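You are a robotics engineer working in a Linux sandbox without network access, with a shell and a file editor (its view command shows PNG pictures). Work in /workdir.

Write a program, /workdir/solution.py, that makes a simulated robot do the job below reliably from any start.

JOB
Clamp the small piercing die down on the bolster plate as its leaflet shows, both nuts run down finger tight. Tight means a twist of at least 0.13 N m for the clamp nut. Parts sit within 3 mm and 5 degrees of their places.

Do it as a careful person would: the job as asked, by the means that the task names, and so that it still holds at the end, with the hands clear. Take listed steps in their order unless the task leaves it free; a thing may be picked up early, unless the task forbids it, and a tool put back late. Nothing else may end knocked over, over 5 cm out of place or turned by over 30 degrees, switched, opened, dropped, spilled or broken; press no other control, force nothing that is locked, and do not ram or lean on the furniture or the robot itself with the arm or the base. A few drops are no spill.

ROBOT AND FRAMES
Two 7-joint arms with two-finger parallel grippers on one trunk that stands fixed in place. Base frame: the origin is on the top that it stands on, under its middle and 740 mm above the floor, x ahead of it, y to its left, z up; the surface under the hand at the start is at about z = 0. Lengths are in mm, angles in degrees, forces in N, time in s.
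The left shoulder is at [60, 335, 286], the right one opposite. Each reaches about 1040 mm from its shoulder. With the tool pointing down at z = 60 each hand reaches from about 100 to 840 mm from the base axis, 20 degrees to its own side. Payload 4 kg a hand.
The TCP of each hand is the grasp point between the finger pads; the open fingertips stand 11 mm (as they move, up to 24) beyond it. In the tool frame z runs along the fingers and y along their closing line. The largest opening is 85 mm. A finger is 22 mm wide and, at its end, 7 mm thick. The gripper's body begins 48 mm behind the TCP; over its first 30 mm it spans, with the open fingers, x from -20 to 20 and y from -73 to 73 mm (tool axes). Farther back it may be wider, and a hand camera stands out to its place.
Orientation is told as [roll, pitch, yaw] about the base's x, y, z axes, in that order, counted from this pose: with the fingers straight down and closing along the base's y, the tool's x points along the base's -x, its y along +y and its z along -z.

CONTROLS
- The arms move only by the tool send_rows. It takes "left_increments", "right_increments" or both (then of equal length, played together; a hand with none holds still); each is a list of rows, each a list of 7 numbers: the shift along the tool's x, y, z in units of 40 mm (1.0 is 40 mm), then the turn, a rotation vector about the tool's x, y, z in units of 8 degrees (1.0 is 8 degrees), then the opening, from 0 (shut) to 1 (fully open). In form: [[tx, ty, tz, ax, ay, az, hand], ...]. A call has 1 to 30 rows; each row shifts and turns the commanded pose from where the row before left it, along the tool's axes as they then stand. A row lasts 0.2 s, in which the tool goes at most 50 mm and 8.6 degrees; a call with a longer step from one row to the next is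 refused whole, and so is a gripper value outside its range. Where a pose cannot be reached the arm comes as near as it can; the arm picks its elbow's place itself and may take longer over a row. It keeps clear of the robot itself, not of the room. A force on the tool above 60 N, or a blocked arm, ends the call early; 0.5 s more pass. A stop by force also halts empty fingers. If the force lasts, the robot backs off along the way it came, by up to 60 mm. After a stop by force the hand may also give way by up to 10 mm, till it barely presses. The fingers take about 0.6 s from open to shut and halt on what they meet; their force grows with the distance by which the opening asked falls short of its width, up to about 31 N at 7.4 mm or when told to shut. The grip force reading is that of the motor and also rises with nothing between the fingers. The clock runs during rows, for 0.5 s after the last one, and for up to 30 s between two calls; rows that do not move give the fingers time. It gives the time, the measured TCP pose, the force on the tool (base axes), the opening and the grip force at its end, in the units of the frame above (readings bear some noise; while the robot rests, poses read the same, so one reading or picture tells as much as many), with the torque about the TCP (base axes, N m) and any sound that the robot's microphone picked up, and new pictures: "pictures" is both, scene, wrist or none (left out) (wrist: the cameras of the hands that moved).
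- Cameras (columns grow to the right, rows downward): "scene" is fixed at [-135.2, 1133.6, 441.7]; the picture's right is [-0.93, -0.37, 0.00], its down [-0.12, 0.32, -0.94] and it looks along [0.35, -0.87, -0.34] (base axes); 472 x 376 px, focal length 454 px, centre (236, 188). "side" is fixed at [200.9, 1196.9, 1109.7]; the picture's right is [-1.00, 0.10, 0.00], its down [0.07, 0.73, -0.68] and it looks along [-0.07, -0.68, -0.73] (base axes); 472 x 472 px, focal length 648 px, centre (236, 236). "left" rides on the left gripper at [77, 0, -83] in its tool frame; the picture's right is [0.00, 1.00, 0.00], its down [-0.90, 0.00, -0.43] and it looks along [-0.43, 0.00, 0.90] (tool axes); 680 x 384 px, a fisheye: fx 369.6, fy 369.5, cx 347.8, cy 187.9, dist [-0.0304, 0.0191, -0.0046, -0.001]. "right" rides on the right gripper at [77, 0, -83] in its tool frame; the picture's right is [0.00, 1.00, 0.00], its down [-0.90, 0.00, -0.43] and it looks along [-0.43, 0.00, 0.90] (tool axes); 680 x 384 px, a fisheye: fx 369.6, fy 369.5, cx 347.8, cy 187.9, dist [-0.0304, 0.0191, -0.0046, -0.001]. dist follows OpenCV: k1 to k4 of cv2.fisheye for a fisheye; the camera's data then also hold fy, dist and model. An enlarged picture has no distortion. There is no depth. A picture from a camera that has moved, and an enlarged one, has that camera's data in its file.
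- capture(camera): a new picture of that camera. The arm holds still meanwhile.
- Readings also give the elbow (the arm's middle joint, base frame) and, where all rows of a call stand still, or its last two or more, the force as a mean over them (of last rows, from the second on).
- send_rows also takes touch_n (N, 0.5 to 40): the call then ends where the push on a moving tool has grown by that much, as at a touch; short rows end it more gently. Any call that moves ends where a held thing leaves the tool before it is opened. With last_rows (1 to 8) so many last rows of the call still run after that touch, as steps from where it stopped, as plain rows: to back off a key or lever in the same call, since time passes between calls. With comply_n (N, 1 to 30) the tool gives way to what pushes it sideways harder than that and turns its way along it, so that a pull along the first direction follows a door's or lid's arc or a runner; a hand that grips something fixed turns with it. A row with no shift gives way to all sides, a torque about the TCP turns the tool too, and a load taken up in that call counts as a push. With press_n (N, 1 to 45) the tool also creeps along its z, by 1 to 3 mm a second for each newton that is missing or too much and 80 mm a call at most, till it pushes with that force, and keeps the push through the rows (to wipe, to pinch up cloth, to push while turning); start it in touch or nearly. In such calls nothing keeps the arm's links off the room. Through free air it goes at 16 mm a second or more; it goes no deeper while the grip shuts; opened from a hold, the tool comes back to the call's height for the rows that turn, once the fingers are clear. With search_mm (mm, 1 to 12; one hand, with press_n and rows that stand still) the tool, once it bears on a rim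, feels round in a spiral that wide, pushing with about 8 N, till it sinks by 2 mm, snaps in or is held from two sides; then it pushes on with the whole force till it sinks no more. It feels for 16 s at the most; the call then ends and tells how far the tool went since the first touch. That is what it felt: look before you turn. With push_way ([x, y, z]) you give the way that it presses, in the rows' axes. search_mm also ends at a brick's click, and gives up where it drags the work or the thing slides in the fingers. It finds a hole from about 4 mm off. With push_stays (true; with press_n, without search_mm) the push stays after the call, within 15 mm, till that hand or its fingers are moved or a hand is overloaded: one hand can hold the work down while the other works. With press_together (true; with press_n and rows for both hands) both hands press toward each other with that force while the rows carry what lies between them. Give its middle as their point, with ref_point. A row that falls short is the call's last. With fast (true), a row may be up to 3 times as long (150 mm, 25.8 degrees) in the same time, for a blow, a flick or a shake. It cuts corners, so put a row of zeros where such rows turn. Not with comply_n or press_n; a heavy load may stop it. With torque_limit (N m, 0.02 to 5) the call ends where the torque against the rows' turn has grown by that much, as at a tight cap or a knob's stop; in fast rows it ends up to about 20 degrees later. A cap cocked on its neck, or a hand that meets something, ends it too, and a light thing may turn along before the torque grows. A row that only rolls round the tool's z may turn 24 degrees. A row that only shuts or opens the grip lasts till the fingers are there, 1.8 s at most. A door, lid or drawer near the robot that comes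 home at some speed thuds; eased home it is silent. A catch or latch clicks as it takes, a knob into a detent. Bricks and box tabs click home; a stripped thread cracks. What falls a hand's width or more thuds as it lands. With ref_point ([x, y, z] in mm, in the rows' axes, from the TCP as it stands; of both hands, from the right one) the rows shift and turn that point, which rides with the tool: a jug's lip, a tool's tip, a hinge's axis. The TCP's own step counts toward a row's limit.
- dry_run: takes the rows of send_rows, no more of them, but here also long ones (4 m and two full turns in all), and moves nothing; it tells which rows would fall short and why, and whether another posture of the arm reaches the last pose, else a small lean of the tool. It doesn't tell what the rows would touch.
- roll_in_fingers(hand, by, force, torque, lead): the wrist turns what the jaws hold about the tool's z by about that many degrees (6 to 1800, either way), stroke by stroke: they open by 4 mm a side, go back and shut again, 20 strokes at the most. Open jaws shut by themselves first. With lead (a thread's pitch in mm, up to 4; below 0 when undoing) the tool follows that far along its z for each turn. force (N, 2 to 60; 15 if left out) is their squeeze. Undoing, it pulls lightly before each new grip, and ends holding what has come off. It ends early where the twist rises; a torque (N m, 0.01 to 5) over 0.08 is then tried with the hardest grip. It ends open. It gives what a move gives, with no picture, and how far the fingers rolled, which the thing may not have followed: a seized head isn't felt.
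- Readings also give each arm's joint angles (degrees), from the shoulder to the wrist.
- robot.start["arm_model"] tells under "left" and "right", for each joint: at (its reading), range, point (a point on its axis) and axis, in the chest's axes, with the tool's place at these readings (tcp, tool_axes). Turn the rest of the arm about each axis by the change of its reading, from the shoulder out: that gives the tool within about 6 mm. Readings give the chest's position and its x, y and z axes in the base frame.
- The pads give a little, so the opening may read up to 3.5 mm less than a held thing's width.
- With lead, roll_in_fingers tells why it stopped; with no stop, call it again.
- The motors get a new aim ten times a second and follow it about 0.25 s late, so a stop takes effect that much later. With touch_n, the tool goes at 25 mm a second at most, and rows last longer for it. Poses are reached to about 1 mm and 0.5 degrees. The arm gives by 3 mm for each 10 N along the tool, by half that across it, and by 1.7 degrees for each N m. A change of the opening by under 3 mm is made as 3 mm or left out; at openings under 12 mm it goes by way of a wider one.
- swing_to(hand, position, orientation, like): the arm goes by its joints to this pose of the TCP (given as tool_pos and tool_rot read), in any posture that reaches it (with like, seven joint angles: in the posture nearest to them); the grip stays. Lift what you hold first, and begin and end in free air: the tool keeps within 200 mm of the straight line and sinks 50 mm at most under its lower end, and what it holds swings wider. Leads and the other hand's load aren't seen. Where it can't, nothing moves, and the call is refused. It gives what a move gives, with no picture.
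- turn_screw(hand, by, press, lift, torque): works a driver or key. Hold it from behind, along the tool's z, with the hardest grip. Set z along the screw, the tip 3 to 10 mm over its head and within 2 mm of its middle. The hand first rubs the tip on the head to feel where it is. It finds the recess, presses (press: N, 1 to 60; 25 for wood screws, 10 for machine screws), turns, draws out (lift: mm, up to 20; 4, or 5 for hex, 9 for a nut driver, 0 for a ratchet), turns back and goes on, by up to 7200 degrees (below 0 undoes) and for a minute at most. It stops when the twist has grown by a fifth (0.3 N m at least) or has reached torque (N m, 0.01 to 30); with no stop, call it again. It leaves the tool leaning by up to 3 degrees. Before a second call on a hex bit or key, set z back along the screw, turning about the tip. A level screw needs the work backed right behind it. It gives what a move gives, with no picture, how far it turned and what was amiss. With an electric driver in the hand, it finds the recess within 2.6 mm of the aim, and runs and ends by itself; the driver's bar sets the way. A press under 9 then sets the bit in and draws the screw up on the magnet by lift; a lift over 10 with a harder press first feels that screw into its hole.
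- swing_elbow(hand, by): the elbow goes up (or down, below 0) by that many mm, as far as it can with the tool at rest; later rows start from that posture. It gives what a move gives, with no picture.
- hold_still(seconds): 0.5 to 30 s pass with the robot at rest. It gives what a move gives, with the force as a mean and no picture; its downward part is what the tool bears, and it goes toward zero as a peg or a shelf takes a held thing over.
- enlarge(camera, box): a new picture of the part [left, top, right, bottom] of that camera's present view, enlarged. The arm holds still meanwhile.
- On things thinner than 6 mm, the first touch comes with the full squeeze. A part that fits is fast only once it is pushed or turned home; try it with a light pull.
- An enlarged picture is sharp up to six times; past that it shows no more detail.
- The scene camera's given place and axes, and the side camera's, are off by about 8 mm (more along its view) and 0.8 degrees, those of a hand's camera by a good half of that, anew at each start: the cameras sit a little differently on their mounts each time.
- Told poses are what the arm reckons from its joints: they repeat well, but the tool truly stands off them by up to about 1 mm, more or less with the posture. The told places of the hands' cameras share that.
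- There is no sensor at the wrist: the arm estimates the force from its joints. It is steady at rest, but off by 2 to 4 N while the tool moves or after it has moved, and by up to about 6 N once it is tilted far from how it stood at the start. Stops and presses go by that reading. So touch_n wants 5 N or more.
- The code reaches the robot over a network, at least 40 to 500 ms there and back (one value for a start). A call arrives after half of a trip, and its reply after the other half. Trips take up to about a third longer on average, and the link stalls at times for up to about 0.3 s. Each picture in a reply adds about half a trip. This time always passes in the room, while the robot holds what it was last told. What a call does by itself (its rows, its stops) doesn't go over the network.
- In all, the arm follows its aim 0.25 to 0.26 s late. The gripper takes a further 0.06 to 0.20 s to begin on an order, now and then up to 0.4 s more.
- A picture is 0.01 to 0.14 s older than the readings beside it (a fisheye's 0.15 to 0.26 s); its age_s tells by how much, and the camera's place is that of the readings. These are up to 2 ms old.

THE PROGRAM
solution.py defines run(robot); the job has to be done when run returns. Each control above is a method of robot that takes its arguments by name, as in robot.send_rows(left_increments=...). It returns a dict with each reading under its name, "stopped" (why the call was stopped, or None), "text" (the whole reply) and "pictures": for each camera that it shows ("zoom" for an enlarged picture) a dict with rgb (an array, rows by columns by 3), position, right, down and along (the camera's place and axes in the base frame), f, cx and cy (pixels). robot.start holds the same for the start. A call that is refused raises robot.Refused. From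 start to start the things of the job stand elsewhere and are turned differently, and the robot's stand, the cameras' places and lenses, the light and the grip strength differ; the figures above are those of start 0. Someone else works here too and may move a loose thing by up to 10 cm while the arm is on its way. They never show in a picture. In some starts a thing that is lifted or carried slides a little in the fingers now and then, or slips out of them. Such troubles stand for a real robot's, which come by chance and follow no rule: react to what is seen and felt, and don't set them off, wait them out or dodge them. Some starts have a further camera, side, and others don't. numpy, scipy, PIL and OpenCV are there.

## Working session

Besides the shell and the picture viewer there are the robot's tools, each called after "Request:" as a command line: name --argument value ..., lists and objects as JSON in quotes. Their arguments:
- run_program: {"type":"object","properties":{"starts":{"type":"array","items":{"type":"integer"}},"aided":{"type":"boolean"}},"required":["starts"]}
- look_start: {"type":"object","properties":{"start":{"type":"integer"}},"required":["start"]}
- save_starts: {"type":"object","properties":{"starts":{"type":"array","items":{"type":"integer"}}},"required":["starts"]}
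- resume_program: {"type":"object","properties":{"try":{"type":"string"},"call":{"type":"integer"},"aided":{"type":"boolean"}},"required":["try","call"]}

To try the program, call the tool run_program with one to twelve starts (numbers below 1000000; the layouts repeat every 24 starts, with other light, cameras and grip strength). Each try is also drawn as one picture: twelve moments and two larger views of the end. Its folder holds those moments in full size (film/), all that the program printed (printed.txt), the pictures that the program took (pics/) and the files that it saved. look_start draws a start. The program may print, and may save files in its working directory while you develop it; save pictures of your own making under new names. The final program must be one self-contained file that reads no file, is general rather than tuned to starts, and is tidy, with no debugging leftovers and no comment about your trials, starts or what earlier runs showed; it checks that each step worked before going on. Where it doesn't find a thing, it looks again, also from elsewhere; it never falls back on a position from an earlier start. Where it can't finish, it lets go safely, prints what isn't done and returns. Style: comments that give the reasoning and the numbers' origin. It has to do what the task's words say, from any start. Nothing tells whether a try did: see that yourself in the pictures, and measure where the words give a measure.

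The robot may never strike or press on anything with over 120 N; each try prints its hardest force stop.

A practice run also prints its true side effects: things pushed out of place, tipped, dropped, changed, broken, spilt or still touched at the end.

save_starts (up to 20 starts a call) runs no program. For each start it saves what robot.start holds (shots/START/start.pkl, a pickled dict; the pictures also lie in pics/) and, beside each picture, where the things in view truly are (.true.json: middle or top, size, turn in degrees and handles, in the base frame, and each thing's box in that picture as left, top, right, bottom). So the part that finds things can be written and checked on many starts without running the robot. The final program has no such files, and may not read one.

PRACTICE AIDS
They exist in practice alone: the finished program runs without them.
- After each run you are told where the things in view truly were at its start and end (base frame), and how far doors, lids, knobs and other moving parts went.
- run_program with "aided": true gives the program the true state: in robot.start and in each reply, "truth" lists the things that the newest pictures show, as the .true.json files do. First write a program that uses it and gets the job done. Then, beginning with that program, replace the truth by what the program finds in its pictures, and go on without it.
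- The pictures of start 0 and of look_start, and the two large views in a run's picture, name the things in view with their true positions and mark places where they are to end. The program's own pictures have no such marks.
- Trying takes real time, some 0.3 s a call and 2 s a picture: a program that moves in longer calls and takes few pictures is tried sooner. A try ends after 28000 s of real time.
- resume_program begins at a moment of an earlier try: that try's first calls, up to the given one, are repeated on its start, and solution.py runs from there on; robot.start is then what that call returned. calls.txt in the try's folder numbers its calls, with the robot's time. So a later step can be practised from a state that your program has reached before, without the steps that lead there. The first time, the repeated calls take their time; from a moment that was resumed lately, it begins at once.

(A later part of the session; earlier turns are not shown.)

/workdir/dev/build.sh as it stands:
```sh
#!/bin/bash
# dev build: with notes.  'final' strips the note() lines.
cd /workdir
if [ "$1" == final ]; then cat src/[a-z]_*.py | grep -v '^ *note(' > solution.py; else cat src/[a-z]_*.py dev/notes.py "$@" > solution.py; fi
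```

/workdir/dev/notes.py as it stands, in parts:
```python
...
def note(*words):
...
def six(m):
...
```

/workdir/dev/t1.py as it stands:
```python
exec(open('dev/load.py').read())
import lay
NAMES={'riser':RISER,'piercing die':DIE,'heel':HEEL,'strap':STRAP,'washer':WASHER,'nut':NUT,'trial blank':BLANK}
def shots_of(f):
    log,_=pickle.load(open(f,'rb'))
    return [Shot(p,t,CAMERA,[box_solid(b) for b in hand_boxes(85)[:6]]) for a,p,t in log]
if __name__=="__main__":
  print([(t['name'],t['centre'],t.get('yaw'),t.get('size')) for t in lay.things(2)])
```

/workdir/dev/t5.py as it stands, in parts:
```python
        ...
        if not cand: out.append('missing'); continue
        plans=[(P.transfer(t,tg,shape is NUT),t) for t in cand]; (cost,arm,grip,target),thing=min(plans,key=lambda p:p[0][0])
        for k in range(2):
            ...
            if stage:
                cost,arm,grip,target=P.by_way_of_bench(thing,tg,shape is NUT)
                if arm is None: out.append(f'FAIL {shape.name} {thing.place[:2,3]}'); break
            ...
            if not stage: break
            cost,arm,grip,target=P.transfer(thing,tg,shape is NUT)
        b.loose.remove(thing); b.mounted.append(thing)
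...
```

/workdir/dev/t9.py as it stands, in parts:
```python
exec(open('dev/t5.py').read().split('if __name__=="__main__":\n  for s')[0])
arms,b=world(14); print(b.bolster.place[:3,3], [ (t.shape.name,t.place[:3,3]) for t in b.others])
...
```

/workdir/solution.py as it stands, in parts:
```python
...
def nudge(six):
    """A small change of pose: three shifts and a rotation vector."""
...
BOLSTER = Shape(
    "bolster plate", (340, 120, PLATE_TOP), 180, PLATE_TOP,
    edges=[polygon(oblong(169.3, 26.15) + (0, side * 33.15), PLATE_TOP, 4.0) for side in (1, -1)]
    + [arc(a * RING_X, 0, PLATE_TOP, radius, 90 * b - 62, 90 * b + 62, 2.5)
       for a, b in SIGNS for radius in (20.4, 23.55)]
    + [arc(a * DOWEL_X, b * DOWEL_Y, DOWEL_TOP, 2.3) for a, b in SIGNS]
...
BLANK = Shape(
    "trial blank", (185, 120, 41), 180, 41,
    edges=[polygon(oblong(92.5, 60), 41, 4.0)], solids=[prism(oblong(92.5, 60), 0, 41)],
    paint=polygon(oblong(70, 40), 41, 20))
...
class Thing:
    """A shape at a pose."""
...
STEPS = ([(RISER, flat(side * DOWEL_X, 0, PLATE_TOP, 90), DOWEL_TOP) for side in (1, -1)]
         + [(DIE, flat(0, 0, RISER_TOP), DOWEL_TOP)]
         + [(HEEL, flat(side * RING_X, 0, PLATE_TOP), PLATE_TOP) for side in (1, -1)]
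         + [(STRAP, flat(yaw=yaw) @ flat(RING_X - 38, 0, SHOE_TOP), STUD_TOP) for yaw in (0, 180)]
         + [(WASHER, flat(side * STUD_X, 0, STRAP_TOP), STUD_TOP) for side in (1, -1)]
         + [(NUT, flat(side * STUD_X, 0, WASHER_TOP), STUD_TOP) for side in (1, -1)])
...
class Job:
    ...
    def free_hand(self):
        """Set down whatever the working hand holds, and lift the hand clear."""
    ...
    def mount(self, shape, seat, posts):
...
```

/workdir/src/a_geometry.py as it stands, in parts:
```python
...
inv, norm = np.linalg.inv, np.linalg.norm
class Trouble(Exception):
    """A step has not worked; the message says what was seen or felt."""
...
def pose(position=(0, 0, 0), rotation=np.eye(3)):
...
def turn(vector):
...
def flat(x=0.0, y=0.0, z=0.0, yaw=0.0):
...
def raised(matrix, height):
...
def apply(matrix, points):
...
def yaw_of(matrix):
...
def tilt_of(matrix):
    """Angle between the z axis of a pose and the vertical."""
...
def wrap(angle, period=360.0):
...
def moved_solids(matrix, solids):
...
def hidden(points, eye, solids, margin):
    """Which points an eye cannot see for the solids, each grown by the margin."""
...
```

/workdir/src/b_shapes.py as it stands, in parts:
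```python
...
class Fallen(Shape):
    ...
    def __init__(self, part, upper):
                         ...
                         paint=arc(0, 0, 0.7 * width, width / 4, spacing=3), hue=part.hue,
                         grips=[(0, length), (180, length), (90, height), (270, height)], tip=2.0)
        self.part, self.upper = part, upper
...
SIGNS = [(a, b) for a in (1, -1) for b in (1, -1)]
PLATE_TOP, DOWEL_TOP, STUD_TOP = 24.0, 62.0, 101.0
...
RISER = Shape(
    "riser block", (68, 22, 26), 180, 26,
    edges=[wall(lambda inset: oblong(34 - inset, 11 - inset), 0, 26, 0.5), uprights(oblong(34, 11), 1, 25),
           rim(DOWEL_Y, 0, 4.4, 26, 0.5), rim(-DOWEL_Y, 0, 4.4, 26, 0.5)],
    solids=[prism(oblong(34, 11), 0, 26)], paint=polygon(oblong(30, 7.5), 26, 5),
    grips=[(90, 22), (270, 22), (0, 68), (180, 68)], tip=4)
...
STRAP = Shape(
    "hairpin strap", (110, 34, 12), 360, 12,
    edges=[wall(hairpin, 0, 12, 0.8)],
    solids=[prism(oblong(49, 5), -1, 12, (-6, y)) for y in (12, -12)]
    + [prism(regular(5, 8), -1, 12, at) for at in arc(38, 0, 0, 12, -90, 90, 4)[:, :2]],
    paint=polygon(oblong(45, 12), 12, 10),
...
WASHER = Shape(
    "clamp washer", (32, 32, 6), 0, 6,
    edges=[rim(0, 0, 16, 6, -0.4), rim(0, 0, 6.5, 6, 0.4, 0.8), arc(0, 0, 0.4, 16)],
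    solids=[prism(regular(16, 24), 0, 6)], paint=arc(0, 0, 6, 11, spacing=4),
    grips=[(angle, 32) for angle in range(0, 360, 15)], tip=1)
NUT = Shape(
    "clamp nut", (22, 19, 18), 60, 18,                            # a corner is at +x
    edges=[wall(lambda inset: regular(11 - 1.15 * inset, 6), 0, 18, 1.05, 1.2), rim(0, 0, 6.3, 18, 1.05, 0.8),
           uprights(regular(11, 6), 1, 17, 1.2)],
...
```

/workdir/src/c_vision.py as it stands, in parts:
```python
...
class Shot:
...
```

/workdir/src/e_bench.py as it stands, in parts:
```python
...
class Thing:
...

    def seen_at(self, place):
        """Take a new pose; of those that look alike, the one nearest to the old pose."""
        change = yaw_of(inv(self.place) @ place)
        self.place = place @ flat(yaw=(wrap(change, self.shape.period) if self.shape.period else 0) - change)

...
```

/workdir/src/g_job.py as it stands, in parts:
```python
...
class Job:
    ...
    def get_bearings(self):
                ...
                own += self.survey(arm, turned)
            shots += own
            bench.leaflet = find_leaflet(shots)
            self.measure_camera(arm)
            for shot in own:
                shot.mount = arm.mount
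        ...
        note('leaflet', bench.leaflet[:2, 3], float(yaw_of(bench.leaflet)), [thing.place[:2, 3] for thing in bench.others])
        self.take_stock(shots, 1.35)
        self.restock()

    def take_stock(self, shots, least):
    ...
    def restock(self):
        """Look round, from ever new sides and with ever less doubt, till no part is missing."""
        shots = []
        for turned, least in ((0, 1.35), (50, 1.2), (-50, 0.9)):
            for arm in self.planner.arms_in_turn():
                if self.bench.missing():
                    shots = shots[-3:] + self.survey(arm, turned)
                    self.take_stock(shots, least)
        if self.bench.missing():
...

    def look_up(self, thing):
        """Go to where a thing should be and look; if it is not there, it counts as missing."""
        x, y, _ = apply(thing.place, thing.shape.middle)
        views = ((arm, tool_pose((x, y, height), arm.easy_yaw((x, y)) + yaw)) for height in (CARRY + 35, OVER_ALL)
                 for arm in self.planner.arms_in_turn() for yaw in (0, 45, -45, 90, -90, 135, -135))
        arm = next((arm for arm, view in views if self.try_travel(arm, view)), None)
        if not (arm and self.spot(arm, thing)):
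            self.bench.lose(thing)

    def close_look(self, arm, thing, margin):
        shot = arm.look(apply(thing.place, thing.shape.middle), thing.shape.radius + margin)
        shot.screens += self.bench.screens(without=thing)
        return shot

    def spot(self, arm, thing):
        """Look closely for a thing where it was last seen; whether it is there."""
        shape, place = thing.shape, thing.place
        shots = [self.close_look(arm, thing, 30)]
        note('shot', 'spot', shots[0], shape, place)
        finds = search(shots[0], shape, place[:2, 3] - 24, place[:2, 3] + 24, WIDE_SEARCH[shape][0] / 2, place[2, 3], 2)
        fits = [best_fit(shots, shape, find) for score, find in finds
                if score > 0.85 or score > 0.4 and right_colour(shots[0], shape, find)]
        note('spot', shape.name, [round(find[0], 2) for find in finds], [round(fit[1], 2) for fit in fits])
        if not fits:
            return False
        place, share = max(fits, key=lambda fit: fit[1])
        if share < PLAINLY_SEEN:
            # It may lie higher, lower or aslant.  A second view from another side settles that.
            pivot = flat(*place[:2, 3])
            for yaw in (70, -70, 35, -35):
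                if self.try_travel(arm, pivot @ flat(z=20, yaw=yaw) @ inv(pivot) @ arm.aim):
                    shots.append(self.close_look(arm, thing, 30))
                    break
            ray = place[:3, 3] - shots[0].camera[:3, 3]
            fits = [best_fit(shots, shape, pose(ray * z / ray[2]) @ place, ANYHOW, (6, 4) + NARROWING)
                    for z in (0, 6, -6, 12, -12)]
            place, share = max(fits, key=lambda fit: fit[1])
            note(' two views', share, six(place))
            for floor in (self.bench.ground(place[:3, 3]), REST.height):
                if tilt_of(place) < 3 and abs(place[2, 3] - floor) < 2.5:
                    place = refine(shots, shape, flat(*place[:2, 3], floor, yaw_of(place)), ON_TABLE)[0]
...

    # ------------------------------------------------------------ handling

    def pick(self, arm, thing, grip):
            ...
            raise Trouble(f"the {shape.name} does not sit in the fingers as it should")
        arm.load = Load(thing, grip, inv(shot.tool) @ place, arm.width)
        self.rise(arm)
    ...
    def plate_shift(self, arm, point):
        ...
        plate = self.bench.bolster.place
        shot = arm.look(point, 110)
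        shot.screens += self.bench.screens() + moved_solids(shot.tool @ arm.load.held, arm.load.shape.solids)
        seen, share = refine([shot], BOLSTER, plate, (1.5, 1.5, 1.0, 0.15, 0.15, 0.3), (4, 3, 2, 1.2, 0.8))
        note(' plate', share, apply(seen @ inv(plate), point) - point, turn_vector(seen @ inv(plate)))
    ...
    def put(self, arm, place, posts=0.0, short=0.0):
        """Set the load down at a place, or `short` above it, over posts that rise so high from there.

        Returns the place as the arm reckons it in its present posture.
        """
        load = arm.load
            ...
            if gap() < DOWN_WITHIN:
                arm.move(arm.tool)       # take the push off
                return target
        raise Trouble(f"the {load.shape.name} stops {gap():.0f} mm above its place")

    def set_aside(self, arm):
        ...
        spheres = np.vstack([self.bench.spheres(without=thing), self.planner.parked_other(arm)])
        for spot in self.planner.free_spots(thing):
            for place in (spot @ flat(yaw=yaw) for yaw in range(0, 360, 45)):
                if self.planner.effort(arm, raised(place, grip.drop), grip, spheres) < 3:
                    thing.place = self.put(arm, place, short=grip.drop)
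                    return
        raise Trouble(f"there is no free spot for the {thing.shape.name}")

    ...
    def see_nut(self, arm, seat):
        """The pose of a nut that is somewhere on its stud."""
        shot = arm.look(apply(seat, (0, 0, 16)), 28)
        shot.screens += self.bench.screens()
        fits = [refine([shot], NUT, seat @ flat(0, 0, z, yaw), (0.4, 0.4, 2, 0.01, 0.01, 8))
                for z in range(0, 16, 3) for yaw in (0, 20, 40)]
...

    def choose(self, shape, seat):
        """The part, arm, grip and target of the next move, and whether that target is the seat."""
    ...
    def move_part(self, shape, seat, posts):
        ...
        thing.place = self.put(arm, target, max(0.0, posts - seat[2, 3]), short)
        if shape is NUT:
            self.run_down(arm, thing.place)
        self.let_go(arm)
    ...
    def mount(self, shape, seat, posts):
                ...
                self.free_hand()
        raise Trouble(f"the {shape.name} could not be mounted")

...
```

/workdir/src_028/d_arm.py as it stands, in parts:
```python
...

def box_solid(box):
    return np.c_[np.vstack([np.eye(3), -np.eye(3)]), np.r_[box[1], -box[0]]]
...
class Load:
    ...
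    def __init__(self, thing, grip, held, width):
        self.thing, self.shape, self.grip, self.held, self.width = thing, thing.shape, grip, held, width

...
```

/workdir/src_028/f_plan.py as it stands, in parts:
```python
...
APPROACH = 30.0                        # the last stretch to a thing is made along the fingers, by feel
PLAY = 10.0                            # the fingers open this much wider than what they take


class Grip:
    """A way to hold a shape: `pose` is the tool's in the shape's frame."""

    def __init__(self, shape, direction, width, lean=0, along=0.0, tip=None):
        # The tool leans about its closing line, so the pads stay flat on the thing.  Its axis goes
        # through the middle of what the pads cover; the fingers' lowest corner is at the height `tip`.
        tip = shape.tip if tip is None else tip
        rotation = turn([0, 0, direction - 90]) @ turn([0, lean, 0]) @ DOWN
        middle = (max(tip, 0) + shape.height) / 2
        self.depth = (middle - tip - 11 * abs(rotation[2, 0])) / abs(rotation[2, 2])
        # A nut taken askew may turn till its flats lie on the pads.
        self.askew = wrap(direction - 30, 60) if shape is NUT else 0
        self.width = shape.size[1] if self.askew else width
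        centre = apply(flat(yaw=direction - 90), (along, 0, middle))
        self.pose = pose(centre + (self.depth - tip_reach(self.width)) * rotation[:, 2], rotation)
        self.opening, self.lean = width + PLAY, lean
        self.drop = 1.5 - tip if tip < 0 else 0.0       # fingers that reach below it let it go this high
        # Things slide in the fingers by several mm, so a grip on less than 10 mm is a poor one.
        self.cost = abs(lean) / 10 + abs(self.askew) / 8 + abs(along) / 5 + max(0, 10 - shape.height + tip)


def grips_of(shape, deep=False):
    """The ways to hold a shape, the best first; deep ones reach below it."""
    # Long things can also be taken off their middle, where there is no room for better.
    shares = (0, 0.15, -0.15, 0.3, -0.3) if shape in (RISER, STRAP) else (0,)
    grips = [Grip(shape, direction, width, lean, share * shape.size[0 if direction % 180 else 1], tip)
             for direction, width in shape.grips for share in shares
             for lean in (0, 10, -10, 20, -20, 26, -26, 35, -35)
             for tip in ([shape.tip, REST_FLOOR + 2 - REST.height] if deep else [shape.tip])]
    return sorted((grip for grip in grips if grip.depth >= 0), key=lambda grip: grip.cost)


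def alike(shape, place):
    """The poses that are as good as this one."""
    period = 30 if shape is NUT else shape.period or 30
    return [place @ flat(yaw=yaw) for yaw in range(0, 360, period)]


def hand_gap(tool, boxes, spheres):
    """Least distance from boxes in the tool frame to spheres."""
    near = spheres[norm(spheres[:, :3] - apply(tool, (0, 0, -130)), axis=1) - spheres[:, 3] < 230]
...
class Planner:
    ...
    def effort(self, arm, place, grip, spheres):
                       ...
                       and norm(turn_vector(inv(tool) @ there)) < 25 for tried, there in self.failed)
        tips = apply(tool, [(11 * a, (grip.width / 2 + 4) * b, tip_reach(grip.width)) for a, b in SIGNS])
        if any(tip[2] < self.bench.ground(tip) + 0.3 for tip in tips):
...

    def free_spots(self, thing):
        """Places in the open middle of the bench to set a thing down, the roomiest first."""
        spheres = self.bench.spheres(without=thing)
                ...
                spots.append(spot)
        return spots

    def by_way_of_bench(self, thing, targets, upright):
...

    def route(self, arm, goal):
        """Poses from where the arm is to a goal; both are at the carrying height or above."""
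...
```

```bash
cd /workdir && python3 - <<'EOF'
p='src/f_plan.py'; s=open(p).read()
a=s.index('class Grip:'); b=s.index('def alike(')
s=s[:a]+'''class Grip:
    """A way to hold a shape: `pose` is the tool's in the shape's frame."""

    def __init__(self, shape, direction, width, lean=0, along=0.0, tip=None):
        # The tool leans about its closing line, so the pads stay flat on the thing.  Its axis goes
        # through the middle of what the pads cover; the fingers' lowest corner is at the height `tip`.
        tip = shape.tip if tip is None else tip
        rotation = turn([0, 0, direction - 90]) @ turn([0, lean, 0]) @ DOWN
        middle = (max(tip, 0) + shape.height) / 2
        self.depth = (middle - tip - 11 * abs(rotation[2, 0])) / abs(rotation[2, 2])
        # A nut taken askew may turn till its flats lie on the pads.
        self.askew = wrap(direction - 30, 60) if shape is NUT else 0
        self.width = shape.size[1] if self.askew else width
        centre = apply(flat(yaw=direction - 90), (along, 0, middle))
        self.pose = pose(centre + (self.depth - tip_reach(self.width)) * rotation[:, 2], rotation)
        self.opening, self.lean = width + PLAY, lean
        # What is set down, and its pose in the shape's frame: a part is stood up on its far end.
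        righting = lean in RIGHTING
        self.gives = shape.part if righting else shape
        self.frame = shape.frames[int(rotation[1, 2] < 0)] if righting else np.eye(4)
        self.back = 60.0 * righting      # so far back along the fingers, the camera has it in view
        # Fingers that reach below the thing let it go this high.
        lowest = self.tips(inv(self.frame))[:, 2].min()
        self.drop = 1.5 - lowest if lowest < 0.9 else 0.0
        # Things slide in the fingers by several mm, so a grip on less than 10 mm is a poor one.
        if righting:
            self.cost = abs(abs(lean) - 45) / 10 + max(0, 5 - self.depth - along * np.sign(-lean)) / 2 + self.drop / 4
        else:
            self.cost = abs(lean) / 10 + abs(self.askew) / 8 + abs(along) / 5 + max(0, 10 - shape.height + tip)

    def tips(self, place):
        """The corners of the fingertips, for a thing at that place."""
        return apply(place @ self.pose, [(11 * a, (self.width / 2 + 4) * b, tip_reach(self.width)) for a, b in SIGNS])

    def over(self, place):
        """The tool's pose at the carrying height, over a thing at that place."""
        tool = place @ self.pose
        return raised(tool @ flat(z=-self.back), CARRY - place[2, 3] + self.back * tool[2, 2])

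    def release(self, target):
        """The place of the shape at the moment when it is let go for a target."""
        return raised(target, self.drop) @ inv(self.frame)


def grips_of(shape, leans, deep):
    """The ways to hold a shape, the best first; deep ones reach below it."""
    # Long things can also be taken off their middle, where there is no room for better.
    shares = (0, 0.15, -0.15, 0.3, -0.3) if shape in (RISER, STRAP) or shape is not shape.part else (0,)
    grips = [Grip(shape, direction, width, lean, share * shape.size[0 if direction % 180 else 1], tip)
             for direction, width in shape.grips if leans is not RIGHTING or direction % 180 == 0
             for share in shares for lean in leans
             for tip in ([shape.tip, REST_FLOOR + 2 - REST.height] if deep else [shape.tip])]
    return sorted((grip for grip in grips if grip.depth > -0.5 and grip.drop < 8), key=lambda grip: grip.cost)


'''+s[b:]
s=s.replace('''PLAY = 10.0                            # the fingers open this much wider than what they take
''','''PLAY = 10.0                            # the fingers open this much wider than what they take
LEANS = (0, 10, -10, 20, -20, 26, -26, 35, -35)
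# A fallen part is taken with the tool leaning thus; a quarter turn later it stands, and the tool
# leans about as far the other way.
RIGHTING = (45, -45, 37, -37, 53, -53)
''')
a=s.index("        tips = apply(tool, [(11 * a"); b=s.index("    def free_spots(")
s=s[:a]+'''        tips, body = grip.tips(place), apply(tool, box_corners(boxes[6:])) - (0, 0, 5)
        if any(point[2] < self.bench.ground(point) + 0.3 for point in [*tips, *body[body[:, 2] < PLATE_TOP]]):
            return np.inf
        spheres = spheres[spheres[:, 2] + spheres[:, 3] > tips[:, 2].min() - 0.3]
        worst = 0.0
        for there in (tool, tool @ flat(z=-APPROACH), raised(tool, 30), raised(tool, 60), grip.over(place)):
            gap, strain = self.room(arm, there, boxes, spheres)
            if gap < 1.0:
                return np.inf
            worst = max(worst, strain + max(0, 8 - gap) / 2)
        return worst + 10 * failures

    def transfer(self, thing, targets, leans=LEANS):
        """The easiest (cost, arm, grip, target) that takes a thing to one of the targets."""
        best, spheres = (np.inf, None, None, None), self.bench.spheres(without=thing)
        on_rib = self.bench.on_rest(thing.place[:3, 3]) and abs(thing.place[2, 3] - REST.height) < 1
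        for arm in self.arms_in_turn():
            around = np.vstack([spheres, self.parked_other(arm)])
            for grip in grips_of(thing.shape, leans, deep=on_rib and thing.shape is WASHER):
                cost = grip.cost + 0.5 * (arm is not self.active)
                if cost >= best[0]:
                    break
                cost += self.effort(arm, thing.place, grip, around)
                for target in targets:
                    if cost < best[0]:
                        total = cost + self.effort(arm, grip.release(target), grip, around)
                        best = (total, arm, grip, target) if total < best[0] else best
        return best

'''+s[b:]
a=s.index("        return spots\n"); b=s.index("    def route(")
s=s[:a]+'''        return [[spot @ flat(yaw=yaw) for yaw in range(0, 360, 45)] for spot in spots[:6]]

    def by_way_of_bench(self, thing, targets, leans):
        """Where no one grip serves both ends: a transfer to a free spot from which one does."""
        start, best = thing.place, (np.inf, None, None, None)
        for stops in self.free_spots(thing):
            for stop in stops:
                thing.place = stop
                onward = self.transfer(thing, targets, leans)[0]
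                thing.place = start
                if onward < best[0]:
                    cost, *rest = self.transfer(thing, [stop])
                    best = (cost + onward, *rest) if cost + onward < best[0] else best
            if best[1]:
                break
        return best

'''+s[b:]
s=s.replace('''"""Places in the open middle of the bench to set a thing down, the roomiest first."""''','''"""Spots in the open middle of the bench, the roomiest first; each as poses at several yaws."""''')
open(p,'w').write(s)

p='src/d_arm.py'; s=open(p).read()
s=s.replace('''def box_solid(box):''','''def box_corners(boxes):
    return np.array([corner for box in boxes for corner in itertools.product(*box.T)])


def box_solid(box):''')
s=s.replace("self.thing, self.shape, self.grip, self.held, self.width = thing, thing.shape, grip, held, width","self.thing, self.shape, self.grip, self.held, self.width = thing, grip.gives, grip, held, width")
open(p,'w').write(s)

p='src/b_shapes.py'; s=open(p).read()
s=s.replace("(90, height), (270, height)], tip=2.0)","(90, height), (270, height)], tip=1.5)")
open(p,'w').write(s)

p='src/g_job.py'; s=open(p).read()
s=s.replace('''            shots += own
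            bench.leaflet = find_leaflet(shots)
            self.measure_camera(arm)
''','''            shots += own
            self.measure_camera(arm)
''')
s=s.replace('''        """Look round, from ever new sides and with ever less doubt, till no part is missing."""''','''        """Look round, from ever new sides and with ever less doubt; whether no part is missing."""''')
s=s.replace("((0, 1.35), (50, 1.2), (-50, 0.9))","((0, 1.35), (50, 1.2), (-50, 1.0), (100, 0.9))")
s=s.replace('''        if self.bench.missing():
            raise Trouble(f"a {self.bench.missing()[0].name} is nowhere to be seen")
''','''        return not self.bench.missing()
''')
s=s.replace('''        self.take_stock(shots, 1.35)
        self.restock()
''','''        self.take_stock(shots, 1.35)
''')
a=s.index("    def look_up(self"); b=s.index("    # ------------------------------------------------------------ handling")
s=s[:a]+'''    def look_up(self, thing):
        """Go to where a thing should be and look; if it is not there, it counts as missing."""
        middle, screens = apply(thing.place, [thing.shape.middle]), self.bench.screens(without=thing)
        x, y, _ = middle[0]
        views = ((arm, tool_pose((x, y, height), arm.easy_yaw((x, y)) + yaw)) for height in (CARRY + 35, OVER_ALL)
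                 for arm in self.planner.arms_in_turn() for yaw in (0, 45, -45, 90, -90, 135, -135))
        arm = next((arm for arm, view in views if not hidden(middle, (view @ CAMERA)[:3, 3], screens, 0)[0]
                    and self.try_travel(arm, view)), None)
        if not (arm and self.spot(arm, thing)):
            self.bench.lose(thing)

    def close_look(self, arm, thing, margin):
        shot = arm.look(apply(thing.place, thing.shape.middle), thing.shape.radius + margin)
        return shot.behind(self.bench.screens(without=thing))

    def spot(self, arm, thing):
        """Look closely for a thing where it was last seen, standing or on its side; whether it is there."""
        part, (x, y, floor) = thing.shape.part, thing.place[:3, 3]
        shots, fits = [self.close_look(arm, thing, 30)], {}
        note('shot', 'spot', shots[0], part, thing.place)
        for shape in [part] + [FALLEN[part]] * (part in FALLEN) if part in FALLEN else [part]:
            finds = search(shots[0], shape, (x - 24, y - 24), (x + 24, y + 24), WIDE_SEARCH[shape][0] / 2, floor, 2)
            tried = [best_fit(shots, shape, find) for score, find in finds
                     if score > 0.85 or score > 0.35 and right_colour(shots[0], shape, find)]
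            note('spot', shape.name, shape is not part, [round(find[0], 2) for find in finds], [round(fit[1], 2) for fit in tried])
            if tried:
                fits[shape] = max(tried, key=lambda fit: fit[1])
        if not fits:
            return False
        if max(share for _, share in fits.values()) < PLAINLY_SEEN:
            # It may lie higher, lower or aslant.  A second view from another side settles that.
            for yaw in (70, -70, 35, -35):
                if self.try_travel(arm, flat(x, y, 20, yaw) @ flat(-x, -y) @ arm.aim):
                    shots.append(self.close_look(arm, thing, 30))
                    note('shot', 'spot2', shots[1], part, thing.place)
                    break
            fits = {shape: self.fit_freely(shots, shape, place) for shape, (place, _) in fits.items()}
        shape = max(fits, key=lambda shape: fits[shape][1] + 0.05 * (shape is thing.shape))
        place, share = fits[shape]
        if share > SEEN:
            thing.seen_at(place, shape)
        return share > SEEN

    def fit_freely(self, shots, shape, guess):
        """Pose and share for a thing at any height and tilt, starting from a fit to the first shot."""
        ray = guess[:3, 3] - shots[0].camera[:3, 3]
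        place, share = max((best_fit(shots, shape, pose(ray * z / ray[2]) @ guess, ANYHOW, (6, 4) + NARROWING)
                            for z in (0, 6, -6, 12, -12)), key=lambda fit: fit[1])
        note(' two views', shape is not shape.part, share, six(place))
        for floor in (self.bench.ground(place[:3, 3]), REST.height):
            if tilt_of(place) < 3 and abs(place[2, 3] - floor) < 2.5:
                place = refine(shots, shape, flat(*place[:2, 3], floor, yaw_of(place)), ON_TABLE)[0]
        return place, share

'''+s[b:]
s=s.replace("for shape in [part] + [FALLEN[part]] * (part in FALLEN) if part in FALLEN else [part]:","for shape in (part, FALLEN[part]) if part in FALLEN else (part,):")
s=s.replace("arm.load = Load(thing, grip, inv(shot.tool) @ place, arm.width)","arm.load = Load(thing, grip, inv(shot.tool) @ place @ grip.frame, arm.width)")
s=s.replace('''        shot = arm.look(point, 110)
        shot.screens += self.bench.screens() + moved_solids(shot.tool @ arm.load.held, arm.load.shape.solids)
''','''        shot = arm.look(point, 110).behind(self.bench.screens(without=arm.load.thing)
                                           + moved_solids(arm.tool @ arm.load.held, arm.load.shape.solids))
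''')
s=s.replace('''        shot = arm.look(apply(seat, (0, 0, 16)), 28)
        shot.screens += self.bench.screens()
''','''        shot = arm.look(apply(seat, (0, 0, 16)), 28).behind(self.bench.screens(without=self.thing))
''')
s=s.replace('''        """Set the load down at a place, or `short` above it, over posts that rise so high from there.

        Returns the place as the arm reckons it in its present posture.
        """''','''        """Set the load down at a place, or `short` above it, over posts that rise so high from there.

        The thing is then noted at that place as the arm reckons it in its present posture.
        """''')
s=s.replace('''                arm.move(arm.tool)       # take the push off
                return target
''','''                arm.move(arm.tool)       # take the push off
                load.thing.shape, load.thing.place = load.shape, target
                return
''')
s=s.replace('''        for spot in self.planner.free_spots(thing):
            for place in (spot @ flat(yaw=yaw) for yaw in range(0, 360, 45)):
                if self.planner.effort(arm, raised(place, grip.drop), grip, spheres) < 3:
                    thing.place = self.put(arm, place, short=grip.drop)
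                    return
''','''        for place in itertools.chain(*self.planner.free_spots(thing)):
            if self.planner.effort(arm, grip.release(place), grip, spheres) < 3:
                self.put(arm, place, short=grip.drop)
                return
''')
a=s.index("    def choose(self"); b=s.index("        if shape is NUT:\n            self.run_down")
s=s[:a]+'''    def choose(self, part, seat):
        """The thing, arm, grip and target of the next move, and whether that target is the seat."""
        things = [thing for thing in self.bench.loose if thing.shape.part is part]
        # One that lies on the bolster is in the way, so it goes first; next comes one that has fallen over.
        things = ([thing for thing in things if self.bench.bolster.covers(thing.place[:3, 3])][:1]
                  or [thing for thing in things if thing.shape is not part][:1] or things)
        standing = things[0].shape is part
        if standing:
            # A nut is turned about the tool's axis, so the tool must not lean.
            targets, leans = alike(part, self.bench.bolster.place @ seat), (0,) if part is NUT else LEANS
        else:
            targets, leans = sum(self.planner.free_spots(things[0])[:4], []), RIGHTING
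        for planner in (self.planner.transfer, self.planner.by_way_of_bench):
            plans = [(*planner(thing, targets, leans), thing) for thing in things]
            cost, arm, grip, target, thing = min(plans, key=lambda plan: plan[0])
            if arm:
                note('PLAN', part.name, arm.name, planner.__name__, cost, grip.width, grip.lean, grip.askew, grip.drop, thing.place[:3, 3], target[:3, 3])
                return thing, arm, grip, target, standing and planner == self.planner.transfer
        raise Trouble(f"neither arm can get at the {part.name}")

    def move_part(self, shape, seat, posts):
        """Take a part to its seat, or else to a spot where it can be gripped better; whether it is seated."""
        seen = None
        for _ in range(5):
            thing, arm, grip, target, direct = self.choose(shape, seat)
            self.thing, arm.opening = thing, grip.opening
            with self.planner.trying(arm, thing.place @ grip.pose):
                self.travel(arm, grip.over(thing.place))
            if seen == (arm, thing):
                break
            if not self.spot(arm, thing):
                self.bench.lose(thing)
                raise Trouble(f"the {shape.name} is not where it was")
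            seen = arm, thing
        else:
            raise Trouble(f"no way to take the {shape.name} holds good on a close look")
        self.pick(arm, thing, grip)
        if not direct:
            self.put(arm, target, short=grip.drop)
            self.let_go(arm)
            return False
        short = STUD_TOP - PILOT - seat[2, 3] if shape is NUT else grip.drop
        self.put(arm, target, max(0.0, posts - seat[2, 3]), short)
'''+s[b:]
s=s.replace('''                self.restock()
                if self.move_part''','''                if not self.restock():
                    break
                if self.move_part''')
s=s.replace('''        raise Trouble(f"the {shape.name} could not be mounted")''','''        missing = self.bench.missing()
        raise Trouble(f"a {missing[0].name} is nowhere to be seen" if missing else f"the {shape.name} won't go on")''')
open(p,'w').write(s)

p='src/e_bench.py'; s=open(p).read()
s=s.replace('''    def seen_at(self, place):
        """Take a new pose; of those that look alike, the one nearest to the old pose."""
        change = yaw_of(inv(self.place) @ place)
''','''    def seen_at(self, place, shape):
        """Take a new pose; of those that look alike, the one nearest to the old pose."""
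        change = yaw_of(inv(self.place) @ place)
        self.shape, self.doubtful = shape, False
''')
open(p,'w').write(s)

p='dev/t5.py'; s=open(p).read()
s=s.replace("P.transfer(t,tg,shape is NUT)","P.transfer(t,tg,(0,) if shape is NUT else LEANS)").replace("P.by_way_of_bench(thing,tg,shape is NUT)","P.by_way_of_bench(thing,tg,(0,) if shape is NUT else LEANS)").replace("P.transfer(thing,tg,shape is NUT)","P.transfer(thing,tg,(0,) if shape is NUT else LEANS)")
open(p,'w').write(s)
EOF
python3 - <<'EOF'
exec(open('/workdir/dev/load.py').read())
for part in FALLEN:
    for g in grips_of(FALLEN[part],RIGHTING,False)[:14:1]:
        t=g.tips(np.eye(4)); u=g.tips(inv(g.frame))
        print(part.name,g.lean,round(g.cost,2),'drop',round(g.drop,1),'tooldir',g.pose[:3,2].round(2),'tips',t[::2,1:].round(1).tolist(),'up',(inv(g.frame)@g.pose)[:3,2].round(2))
EOF
```

```text
riser block 45 0.66 drop 2.7 tooldir [-0.   -0.71 -0.71] tips [[-14.1, 17.1], [1.4, 1.5]] up [ 0.   -0.71 -0.71]
riser block 45 0.66 drop 2.7 tooldir [-0.    0.71 -0.71] tips [[14.2, 17.1], [-1.4, 1.5]] up [-0.   -0.71 -0.71]
riser block -45 0.66 drop 2.7 tooldir [ 0.    0.71 -0.71] tips [[-1.4, 1.5], [14.2, 17.1]] up [ 0.   -0.71 -0.71]
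riser block -45 0.66 drop 2.7 tooldir [ 0.   -0.71 -0.71] tips [[1.4, 1.5], [-14.1, 17.1]] up [-0.   -0.71 -0.71]
riser block 45 0.75 drop 0.0 tooldir [-0.    0.71 -0.71] tips [[10.3, 17.1], [-5.3, 1.5]] up [-0.   -0.71 -0.71]
riser block -45 0.75 drop 0.0 tooldir [ 0.   -0.71 -0.71] tips [[5.3, 1.5], [-10.2, 17.1]] up [-0.   -0.71 -0.71]
riser block 45 0.75 drop 0.0 tooldir [-0.   -0.71 -0.71] tips [[-10.2, 17.1], [5.3, 1.5]] up [ 0.   -0.71 -0.71]
riser block -45 0.75 drop 0.0 tooldir [ 0.    0.71 -0.71] tips [[-5.3, 1.5], [10.3, 17.1]] up [ 0.   -0.71 -0.71]
riser block 37 1.03 drop 0.0 tooldir [-0.   0.6 -0.8] tips [[11.5, 14.7], [-6.0, 1.5]] up [-0.  -0.8 -0.6]
riser block -37 1.03 drop 0.0 tooldir [ 0.  -0.6 -0.8] tips [[6.0, 1.5], [-11.5, 14.7]] up [-0.  -0.8 -0.6]
riser block 37 1.03 drop 0.0 tooldir [-0.  -0.6 -0.8] tips [[-11.5, 14.7], [6.0, 1.5]] up [ 0.  -0.8 -0.6]
riser block -37 1.03 drop 0.0 tooldir [ 0.   0.6 -0.8] tips [[-6.0, 1.5], [11.5, 14.7]] up [ 0.  -0.8 -0.6]
riser block 53 1.04 drop 1.0 tooldir [-0.  -0.8 -0.6] tips [[-12.5, 19.1], [0.8, 1.5]] up [ 0.  -0.6 -0.8]
riser block 53 1.04 drop 1.0 tooldir [-0.   0.8 -0.6] tips [[12.5, 19.1], [-0.8, 1.5]] up [-0.  -0.6 -0.8]
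heel block 45 0.0 drop 0.0 tooldir [-0.    0.71 -0.71] tips [[17.3, 17.1], [1.7, 1.5]] up [-0.   -0.71 -0.71]
heel block -45 0.0 drop 0.0 tooldir [ 0.   -0.71 -0.71] tips [[-1.7, 1.5], [-17.2, 17.1]] up [-0.   -0.71 -0.71]
heel block 45 0.0 drop 0.0 tooldir [-0.    0.71 -0.71] tips [[11.6, 17.1], [-4.0, 1.5]] up [-0.   -0.71 -0.71]
heel block -45 0.0 drop 0.0 tooldir [ 0.   -0.71 -0.71] tips [[4.0, 1.5], [-11.5, 17.1]] up [-0.   -0.71 -0.71]
heel block 45 0.0 drop 0.0 tooldir [-0.   -0.71 -0.71] tips [[-17.2, 17.1], [-1.7, 1.5]] up [ 0.   -0.71 -0.71]
heel block -45 0.0 drop 0.0 tooldir [ 0.    0.71 -0.71] tips [[1.7, 1.5], [17.3, 17.1]] up [ 0.   -0.71 -0.71]
heel block 45 0.0 drop 0.0 tooldir [-0.   -0.71 -0.71] tips [[-11.5, 17.1], [4.0, 1.5]] up [ 0.   -0.71 -0.71]
heel block -45 0.0 drop 0.0 tooldir [ 0.    0.71 -0.71] tips [[-4.0, 1.5], [11.6, 17.1]] up [ 0.   -0.71 -0.71]
heel block 37 0.8 drop 0.0 tooldir [-0.   0.6 -0.8] tips [[16.8, 14.7], [-0.8, 1.5]] up [-0.  -0.8 -0.6]
heel block -37 0.8 drop 0.0 tooldir [ 0.  -0.6 -0.8] tips [[0.8, 1.5], [-16.8, 14.7]] up [-0.  -0.8 -0.6]
heel block 53 0.8 drop 0.0 tooldir [-0.   0.8 -0.6] tips [[17.9, 19.1], [4.6, 1.5]] up [-0.  -0.6 -0.8]
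heel block -53 0.8 drop 0.0 tooldir [ 0.  -0.8 -0.6] tips [[-4.6, 1.5], [-17.9, 19.1]] up [-0.  -0.6 -0.8]
heel block 37 0.8 drop 0.0 tooldir [-0.   0.6 -0.8] tips [[11.1, 14.7], [-6.5, 1.5]] up [-0.  -0.8 -0.6]
heel block 53 0.8 drop 0.0 tooldir [-0.   0.8 -0.6] tips [[12.2, 19.1], [-1.1, 1.5]] up [-0.  -0.6 -0.8]
clamp nut 45 1.45 drop 3.9 tooldir [-0.    0.71 -0.71] tips [[11.5, 17.1], [-4.1, 1.5]] up [-0.   -0.71 -0.71]
clamp nut -45 1.45 drop 3.9 tooldir [ 0.    0.71 -0.71] tips [[-4.1, 1.5], [11.5, 17.1]] up [ 0.   -0.71 -0.71]
clamp nut 45 1.45 drop 3.9 tooldir [-0.   -0.71 -0.71] tips [[-11.4, 17.1], [4.1, 1.5]] up [ 0.   -0.71 -0.71]
clamp nut -45 1.45 drop 4.0 tooldir [ 0.   -0.71 -0.71] tips [[4.1, 1.5], [-11.4, 17.1]] up [-0.   -0.71 -0.71]
clamp nut 45 1.66 drop 6.6 tooldir [-0.    0.71 -0.71] tips [[14.2, 17.1], [-1.4, 1.5]] up [-0.   -0.71 -0.71]
clamp nut -45 1.66 drop 6.6 tooldir [ 0.    0.71 -0.71] tips [[-1.4, 1.5], [14.2, 17.1]] up [ 0.   -0.71 -0.71]
clamp nut 45 1.66 drop 6.6 tooldir [-0.   -0.71 -0.71] tips [[-14.1, 17.1], [1.4, 1.5]] up [ 0.   -0.71 -0.71]
clamp nut -45 1.66 drop 6.7 tooldir [ 0.   -0.71 -0.71] tips [[1.4, 1.5], [-14.1, 17.1]] up [-0.   -0.71 -0.71]
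clamp nut 53 1.92 drop 4.5 tooldir [-0.   0.8 -0.6] tips [[12.0, 19.1], [-1.3, 1.5]] up [-0.  -0.6 -0.8]
clamp nut -53 1.92 drop 4.5 tooldir [ 0.   0.8 -0.6] tips [[-1.3, 1.5], [12.0, 19.1]] up [ 0.  -0.6 -0.8]
clamp nut 53 1.92 drop 4.5 tooldir [-0.  -0.8 -0.6] tips [[-12.0, 19.1], [1.3, 1.5]] up [ 0.  -0.6 -0.8]
clamp nut -53 1.92 drop 4.5 tooldir [ 0.  -0.8 -0.6] tips [[1.3, 1.5], [-12.0, 19.1]] up [-0.  -0.6 -0.8]
clamp nut 45 2.13 drop 1.2 tooldir [-0.    0.71 -0.71] tips [[8.8, 17.1], [-6.8, 1.5]] up [-0.   -0.71 -0.71]
clamp nut 45 2.13 drop 1.2 tooldir [-0.   -0.71 -0.71] tips [[-8.7, 17.1], [6.8, 1.5]] up [ 0.   -0.71 -0.71]
```

```bash
cd /workdir && cat > dev/mkresume.py <<'EOF'
# dev/mkresume.py RUN nmounted active [nsteps] -> /tmp/tail.py : goes on with the job from a moment of RUN
import sys,re,pickle,numpy as np
sys.path.insert(0,'/workdir'); import lay
run=sys.argv[1]; s=int(run.split('start')[1])%24; cal=[]
for l in open(f'/workdir/runs/{run}/printed.txt'):
    if l.startswith('calibrate'): v=re.findall(r'\[(.*?)\]',l); cal.append([[float(x) for x in w.split()] for w in v[:2]])
m=pickle.load(open(f'/workdir/shots/{s}/start.pkl','rb'))['arm_model']
m={a:{k:np.array(v).tolist() for k,v in d.items() if k in('at','point','axis','tool_axes')} for a,d in m.items() if a in ('left','right')}
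t=[t for t in lay.things(s) if t['name']=='clamping leaflet'][0]
open('/tmp/tail.py','w').write(f'''
def run(robot):
    robot.start['pictures']={{n:robot.capture(camera=n)['pictures'][n] for n in ('left','right')}}
    robot.start['arm_model']={m}
    job=Job(robot); b=job.bench; cal={cal[-2:]}
    for arm,(m,p) in zip(job.arms,cal):
        arm.mount=CAMERA@nudge(np.array(m)); arm.opening=arm.width
    b.bolster=Thing(BOLSTER,nudge(np.array(cal[1][1]))); b.leaflet=flat({t['centre'][0]},{t['centre'][1]},0,{t['yaw']}+90)@flat(-95,-1.5)
    b.others=[Thing(BLANK,flat(cal[1][1][0]-15,cal[1][1][1]-475,0,90))]
    b.mounted=[Thing(s[0],b.bolster.place@s[1]) for s in STEPS[:{sys.argv[2]}]]; job.planner.active=job.arms[{sys.argv[3]}]
    job.free_hand()
    for step in STEPS[{sys.argv[2]}:][:{sys.argv[4] if len(sys.argv)>4 else 99}]: job.mount(*step)
    print('The die is clamped (resumed)')
''')
EOF
python3 dev/mkresume.py 028_start12 0 0 2 && dev/build.sh /tmp/tail.py && python3 -c "exec(open('solution.py').read())"; (python3 dev/t5.py $(seq 0 23) > /tmp/t5.txt 2>&1 &)
```

```text
(no output)
```

Request:
resume_program --try "028_start12" --call 100 --aided true

```text
start 12: the program crashed; ended at 600 s after 167 calls; force stops 0; side effects: none; picture: runs/029_start12/film.png
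truly, at the start (base frame, mm): piercing die middle [307.0, 494.0, 15.0], turned -107.0 degrees; riser block middle [152.0, 254.0, 13.0], turned 137.0 degrees; heel block middle [429.0, 654.0, 19.0], turned 119.0 degrees; hairpin strap middle [146.0, -2.0, 6.0], turned 89.0 degrees; clamp washer middle [293.0, -71.0, 15.0], turned -65.0 degrees; riser block middle [411.0, 547.0, 13.0], turned 124.0 degrees; heel block middle [388.0, 448.0, 19.0], turned 0.0 degrees; hairpin strap middle [235.0, 241.0, 6.0], turned -104.0 degrees; clamp washer middle [316.0, -120.0, 15.0], turned -65.0 degrees; clamp nut middle [423.0, 107.0, 9.0], turned 51.0 degrees; clamp nut middle [98.0, -45.0, 9.0], turned 177.0 degrees; washer rest middle [305.0, -95.0, 6.0], turned -65.0 degrees; clamping leaflet middle [564.0, 327.0, 133.0], turned -89.0 degrees; trial blank middle [331.0, -255.0, 40.0], turned -90.0 degrees; side gauge middle [509.0, -240.0, 4.0], turned 0.0 degrees; die insert middle [226.0, -235.0, 7.0], turned 90.0 degrees
truly, at the end (base frame, mm): piercing die middle [307.0, 494.0, 15.0], turned -107.0 degrees; riser block middle [152.0, 254.0, 13.0], turned 137.0 degrees; heel block middle [429.0, 654.0, 19.0], turned 119.0 degrees; hairpin strap middle [146.0, -2.0, 6.0], turned 89.0 degrees; clamp washer middle [293.0, -71.0, 15.0], turned -65.0 degrees; riser block middle [540.0, -81.0, 11.0], turned -144.0 degrees; heel block middle [388.0, 448.0, 19.0], turned 0.0 degrees; hairpin strap middle [235.0, 241.0, 6.0], turned -104.0 degrees; clamp washer middle [316.0, -120.0, 15.0], turned -65.0 degrees; clamp nut middle [423.0, 107.0, 9.0], turned 51.0 degrees; clamp nut middle [98.0, -45.0, 9.0], turned 177.0 degrees; side gauge middle [509.0, -240.0, 4.0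], turned 0.0 degrees; stripper bar middle [444.0, -270.0, 5.0], turned 0.0 degrees; washer rest middle [305.0, -95.0, 6.0], turned -65.0 degrees; blank stand middle [346.0, -255.0, 20.0], turned -90.0 degrees; trial blank middle [331.0, -255.0, 40.0], turned -90.0 degrees
 158.2] None [{'centre': [152.0, 254.0, 13.0], 'yaw': 137.0, 'tilt': 0, 'foot_top_z': [0.0, 26.0]}, {'centre': [540.0, -81.0, 11.0], 'yaw': -144.0, 'tilt': 90, 'foot_top_z': [0.0, 22.0]}]
spot riser block False [0.41, 0.29] [0.26]
spot riser block True [0.98, 0.41] [0.88, 0.58]
Trying again: neither arm can get at the riser block.
[540.6 -80.5 158.3] None [{'centre': [152.0, 254.0, 13.0], 'yaw': 137.0, 'tilt': 0, 'foot_top_z': [0.0, 26.0]}, {'centre': [540.0, -81.0, 11.0], 'yaw': -144.0, 'tilt': 90, 'foot_top_z': [0.0, 22.0]}]
spot riser block False [0.41, 0.29] [0.26]
spot riser block True [0.98, 0.41] [0.88, 0.6]
Trying again: neither arm can get at the riser block.
[540.6 -80.5 158.3] None [{'centre': [152.0, 254.0, 13.0], 'yaw': 137.0, 'tilt': 0, 'foot_top_z': [0.0, 26.0]}, {'centre': [540.0, -81.0, 11.0], 'yaw': -144.0, 'tilt': 90, 'foot_top_z': [0.0, 22.0]}]
spot riser block False [0.42, 0.29] [0.26]
spot riser block True [0.98, 0.41] [0.85, 0.58]
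Trying again: neither arm can get at the riser block.
[540.6 -80.5 158.3] None [{'centre': [152.0, 254.0, 13.0], 'yaw': 137.0, 'tilt': 0, 'foot_top_z': [0.0, 26.0]}, {'centre': [540.0, -81.0, 11.0], 'yaw': -144.0, 'tilt': 90, 'foot_top_z': [0.0, 22.0]}]
spot riser block False [0.42, 0.29] [0.25]
spot riser block True [0.98, 0.41] [0.86, 0.6]
Trying again: neither arm can get at the riser block.
[540.6 -80.5 158.2] None [{'centre': [152.0, 254.0, 13.0], 'yaw': 137.0, 'tilt': 0, 'foot_top_z': [0.0, 26.0]}, {'centre': [540.0, -81.0, 11.0], 'yaw': -144.0, 'tilt': 90, 'foot_top_z': [0.0, 22.0]}]
spot riser block False [0.42, 0.29] [0.26]
spot riser block True [0.98, 0.42] [0.87, 0.6]
Trying again: neither arm can get at the riser block.
[540.6 -80.5 158.3] None [{'centre': [152.0, 254.0, 13.0], 'yaw': 137.0, 'tilt': 0, 'foot_top_z': [0.0, 26.0]}, {'centre': [540.0, -81.0, 11.0], 'yaw': -144.0, 'tilt': 90, 'foot_top_z': [0.0, 22.0]}]
Traceback (most recent call last):
  File "solution.py", line 1743, in run
    for step in STEPS[0:][:2]: job.mount(*step)
                               ~~~~~~~~~^^^^^^^
  File "solution.py", line 1694, in mount
    raise Trouble(f"a {missing[0].name} is nowhere to be seen" if missing else f"the {shape.name} won't go on")
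<run_path>.Trouble: the riser block won't go on
```

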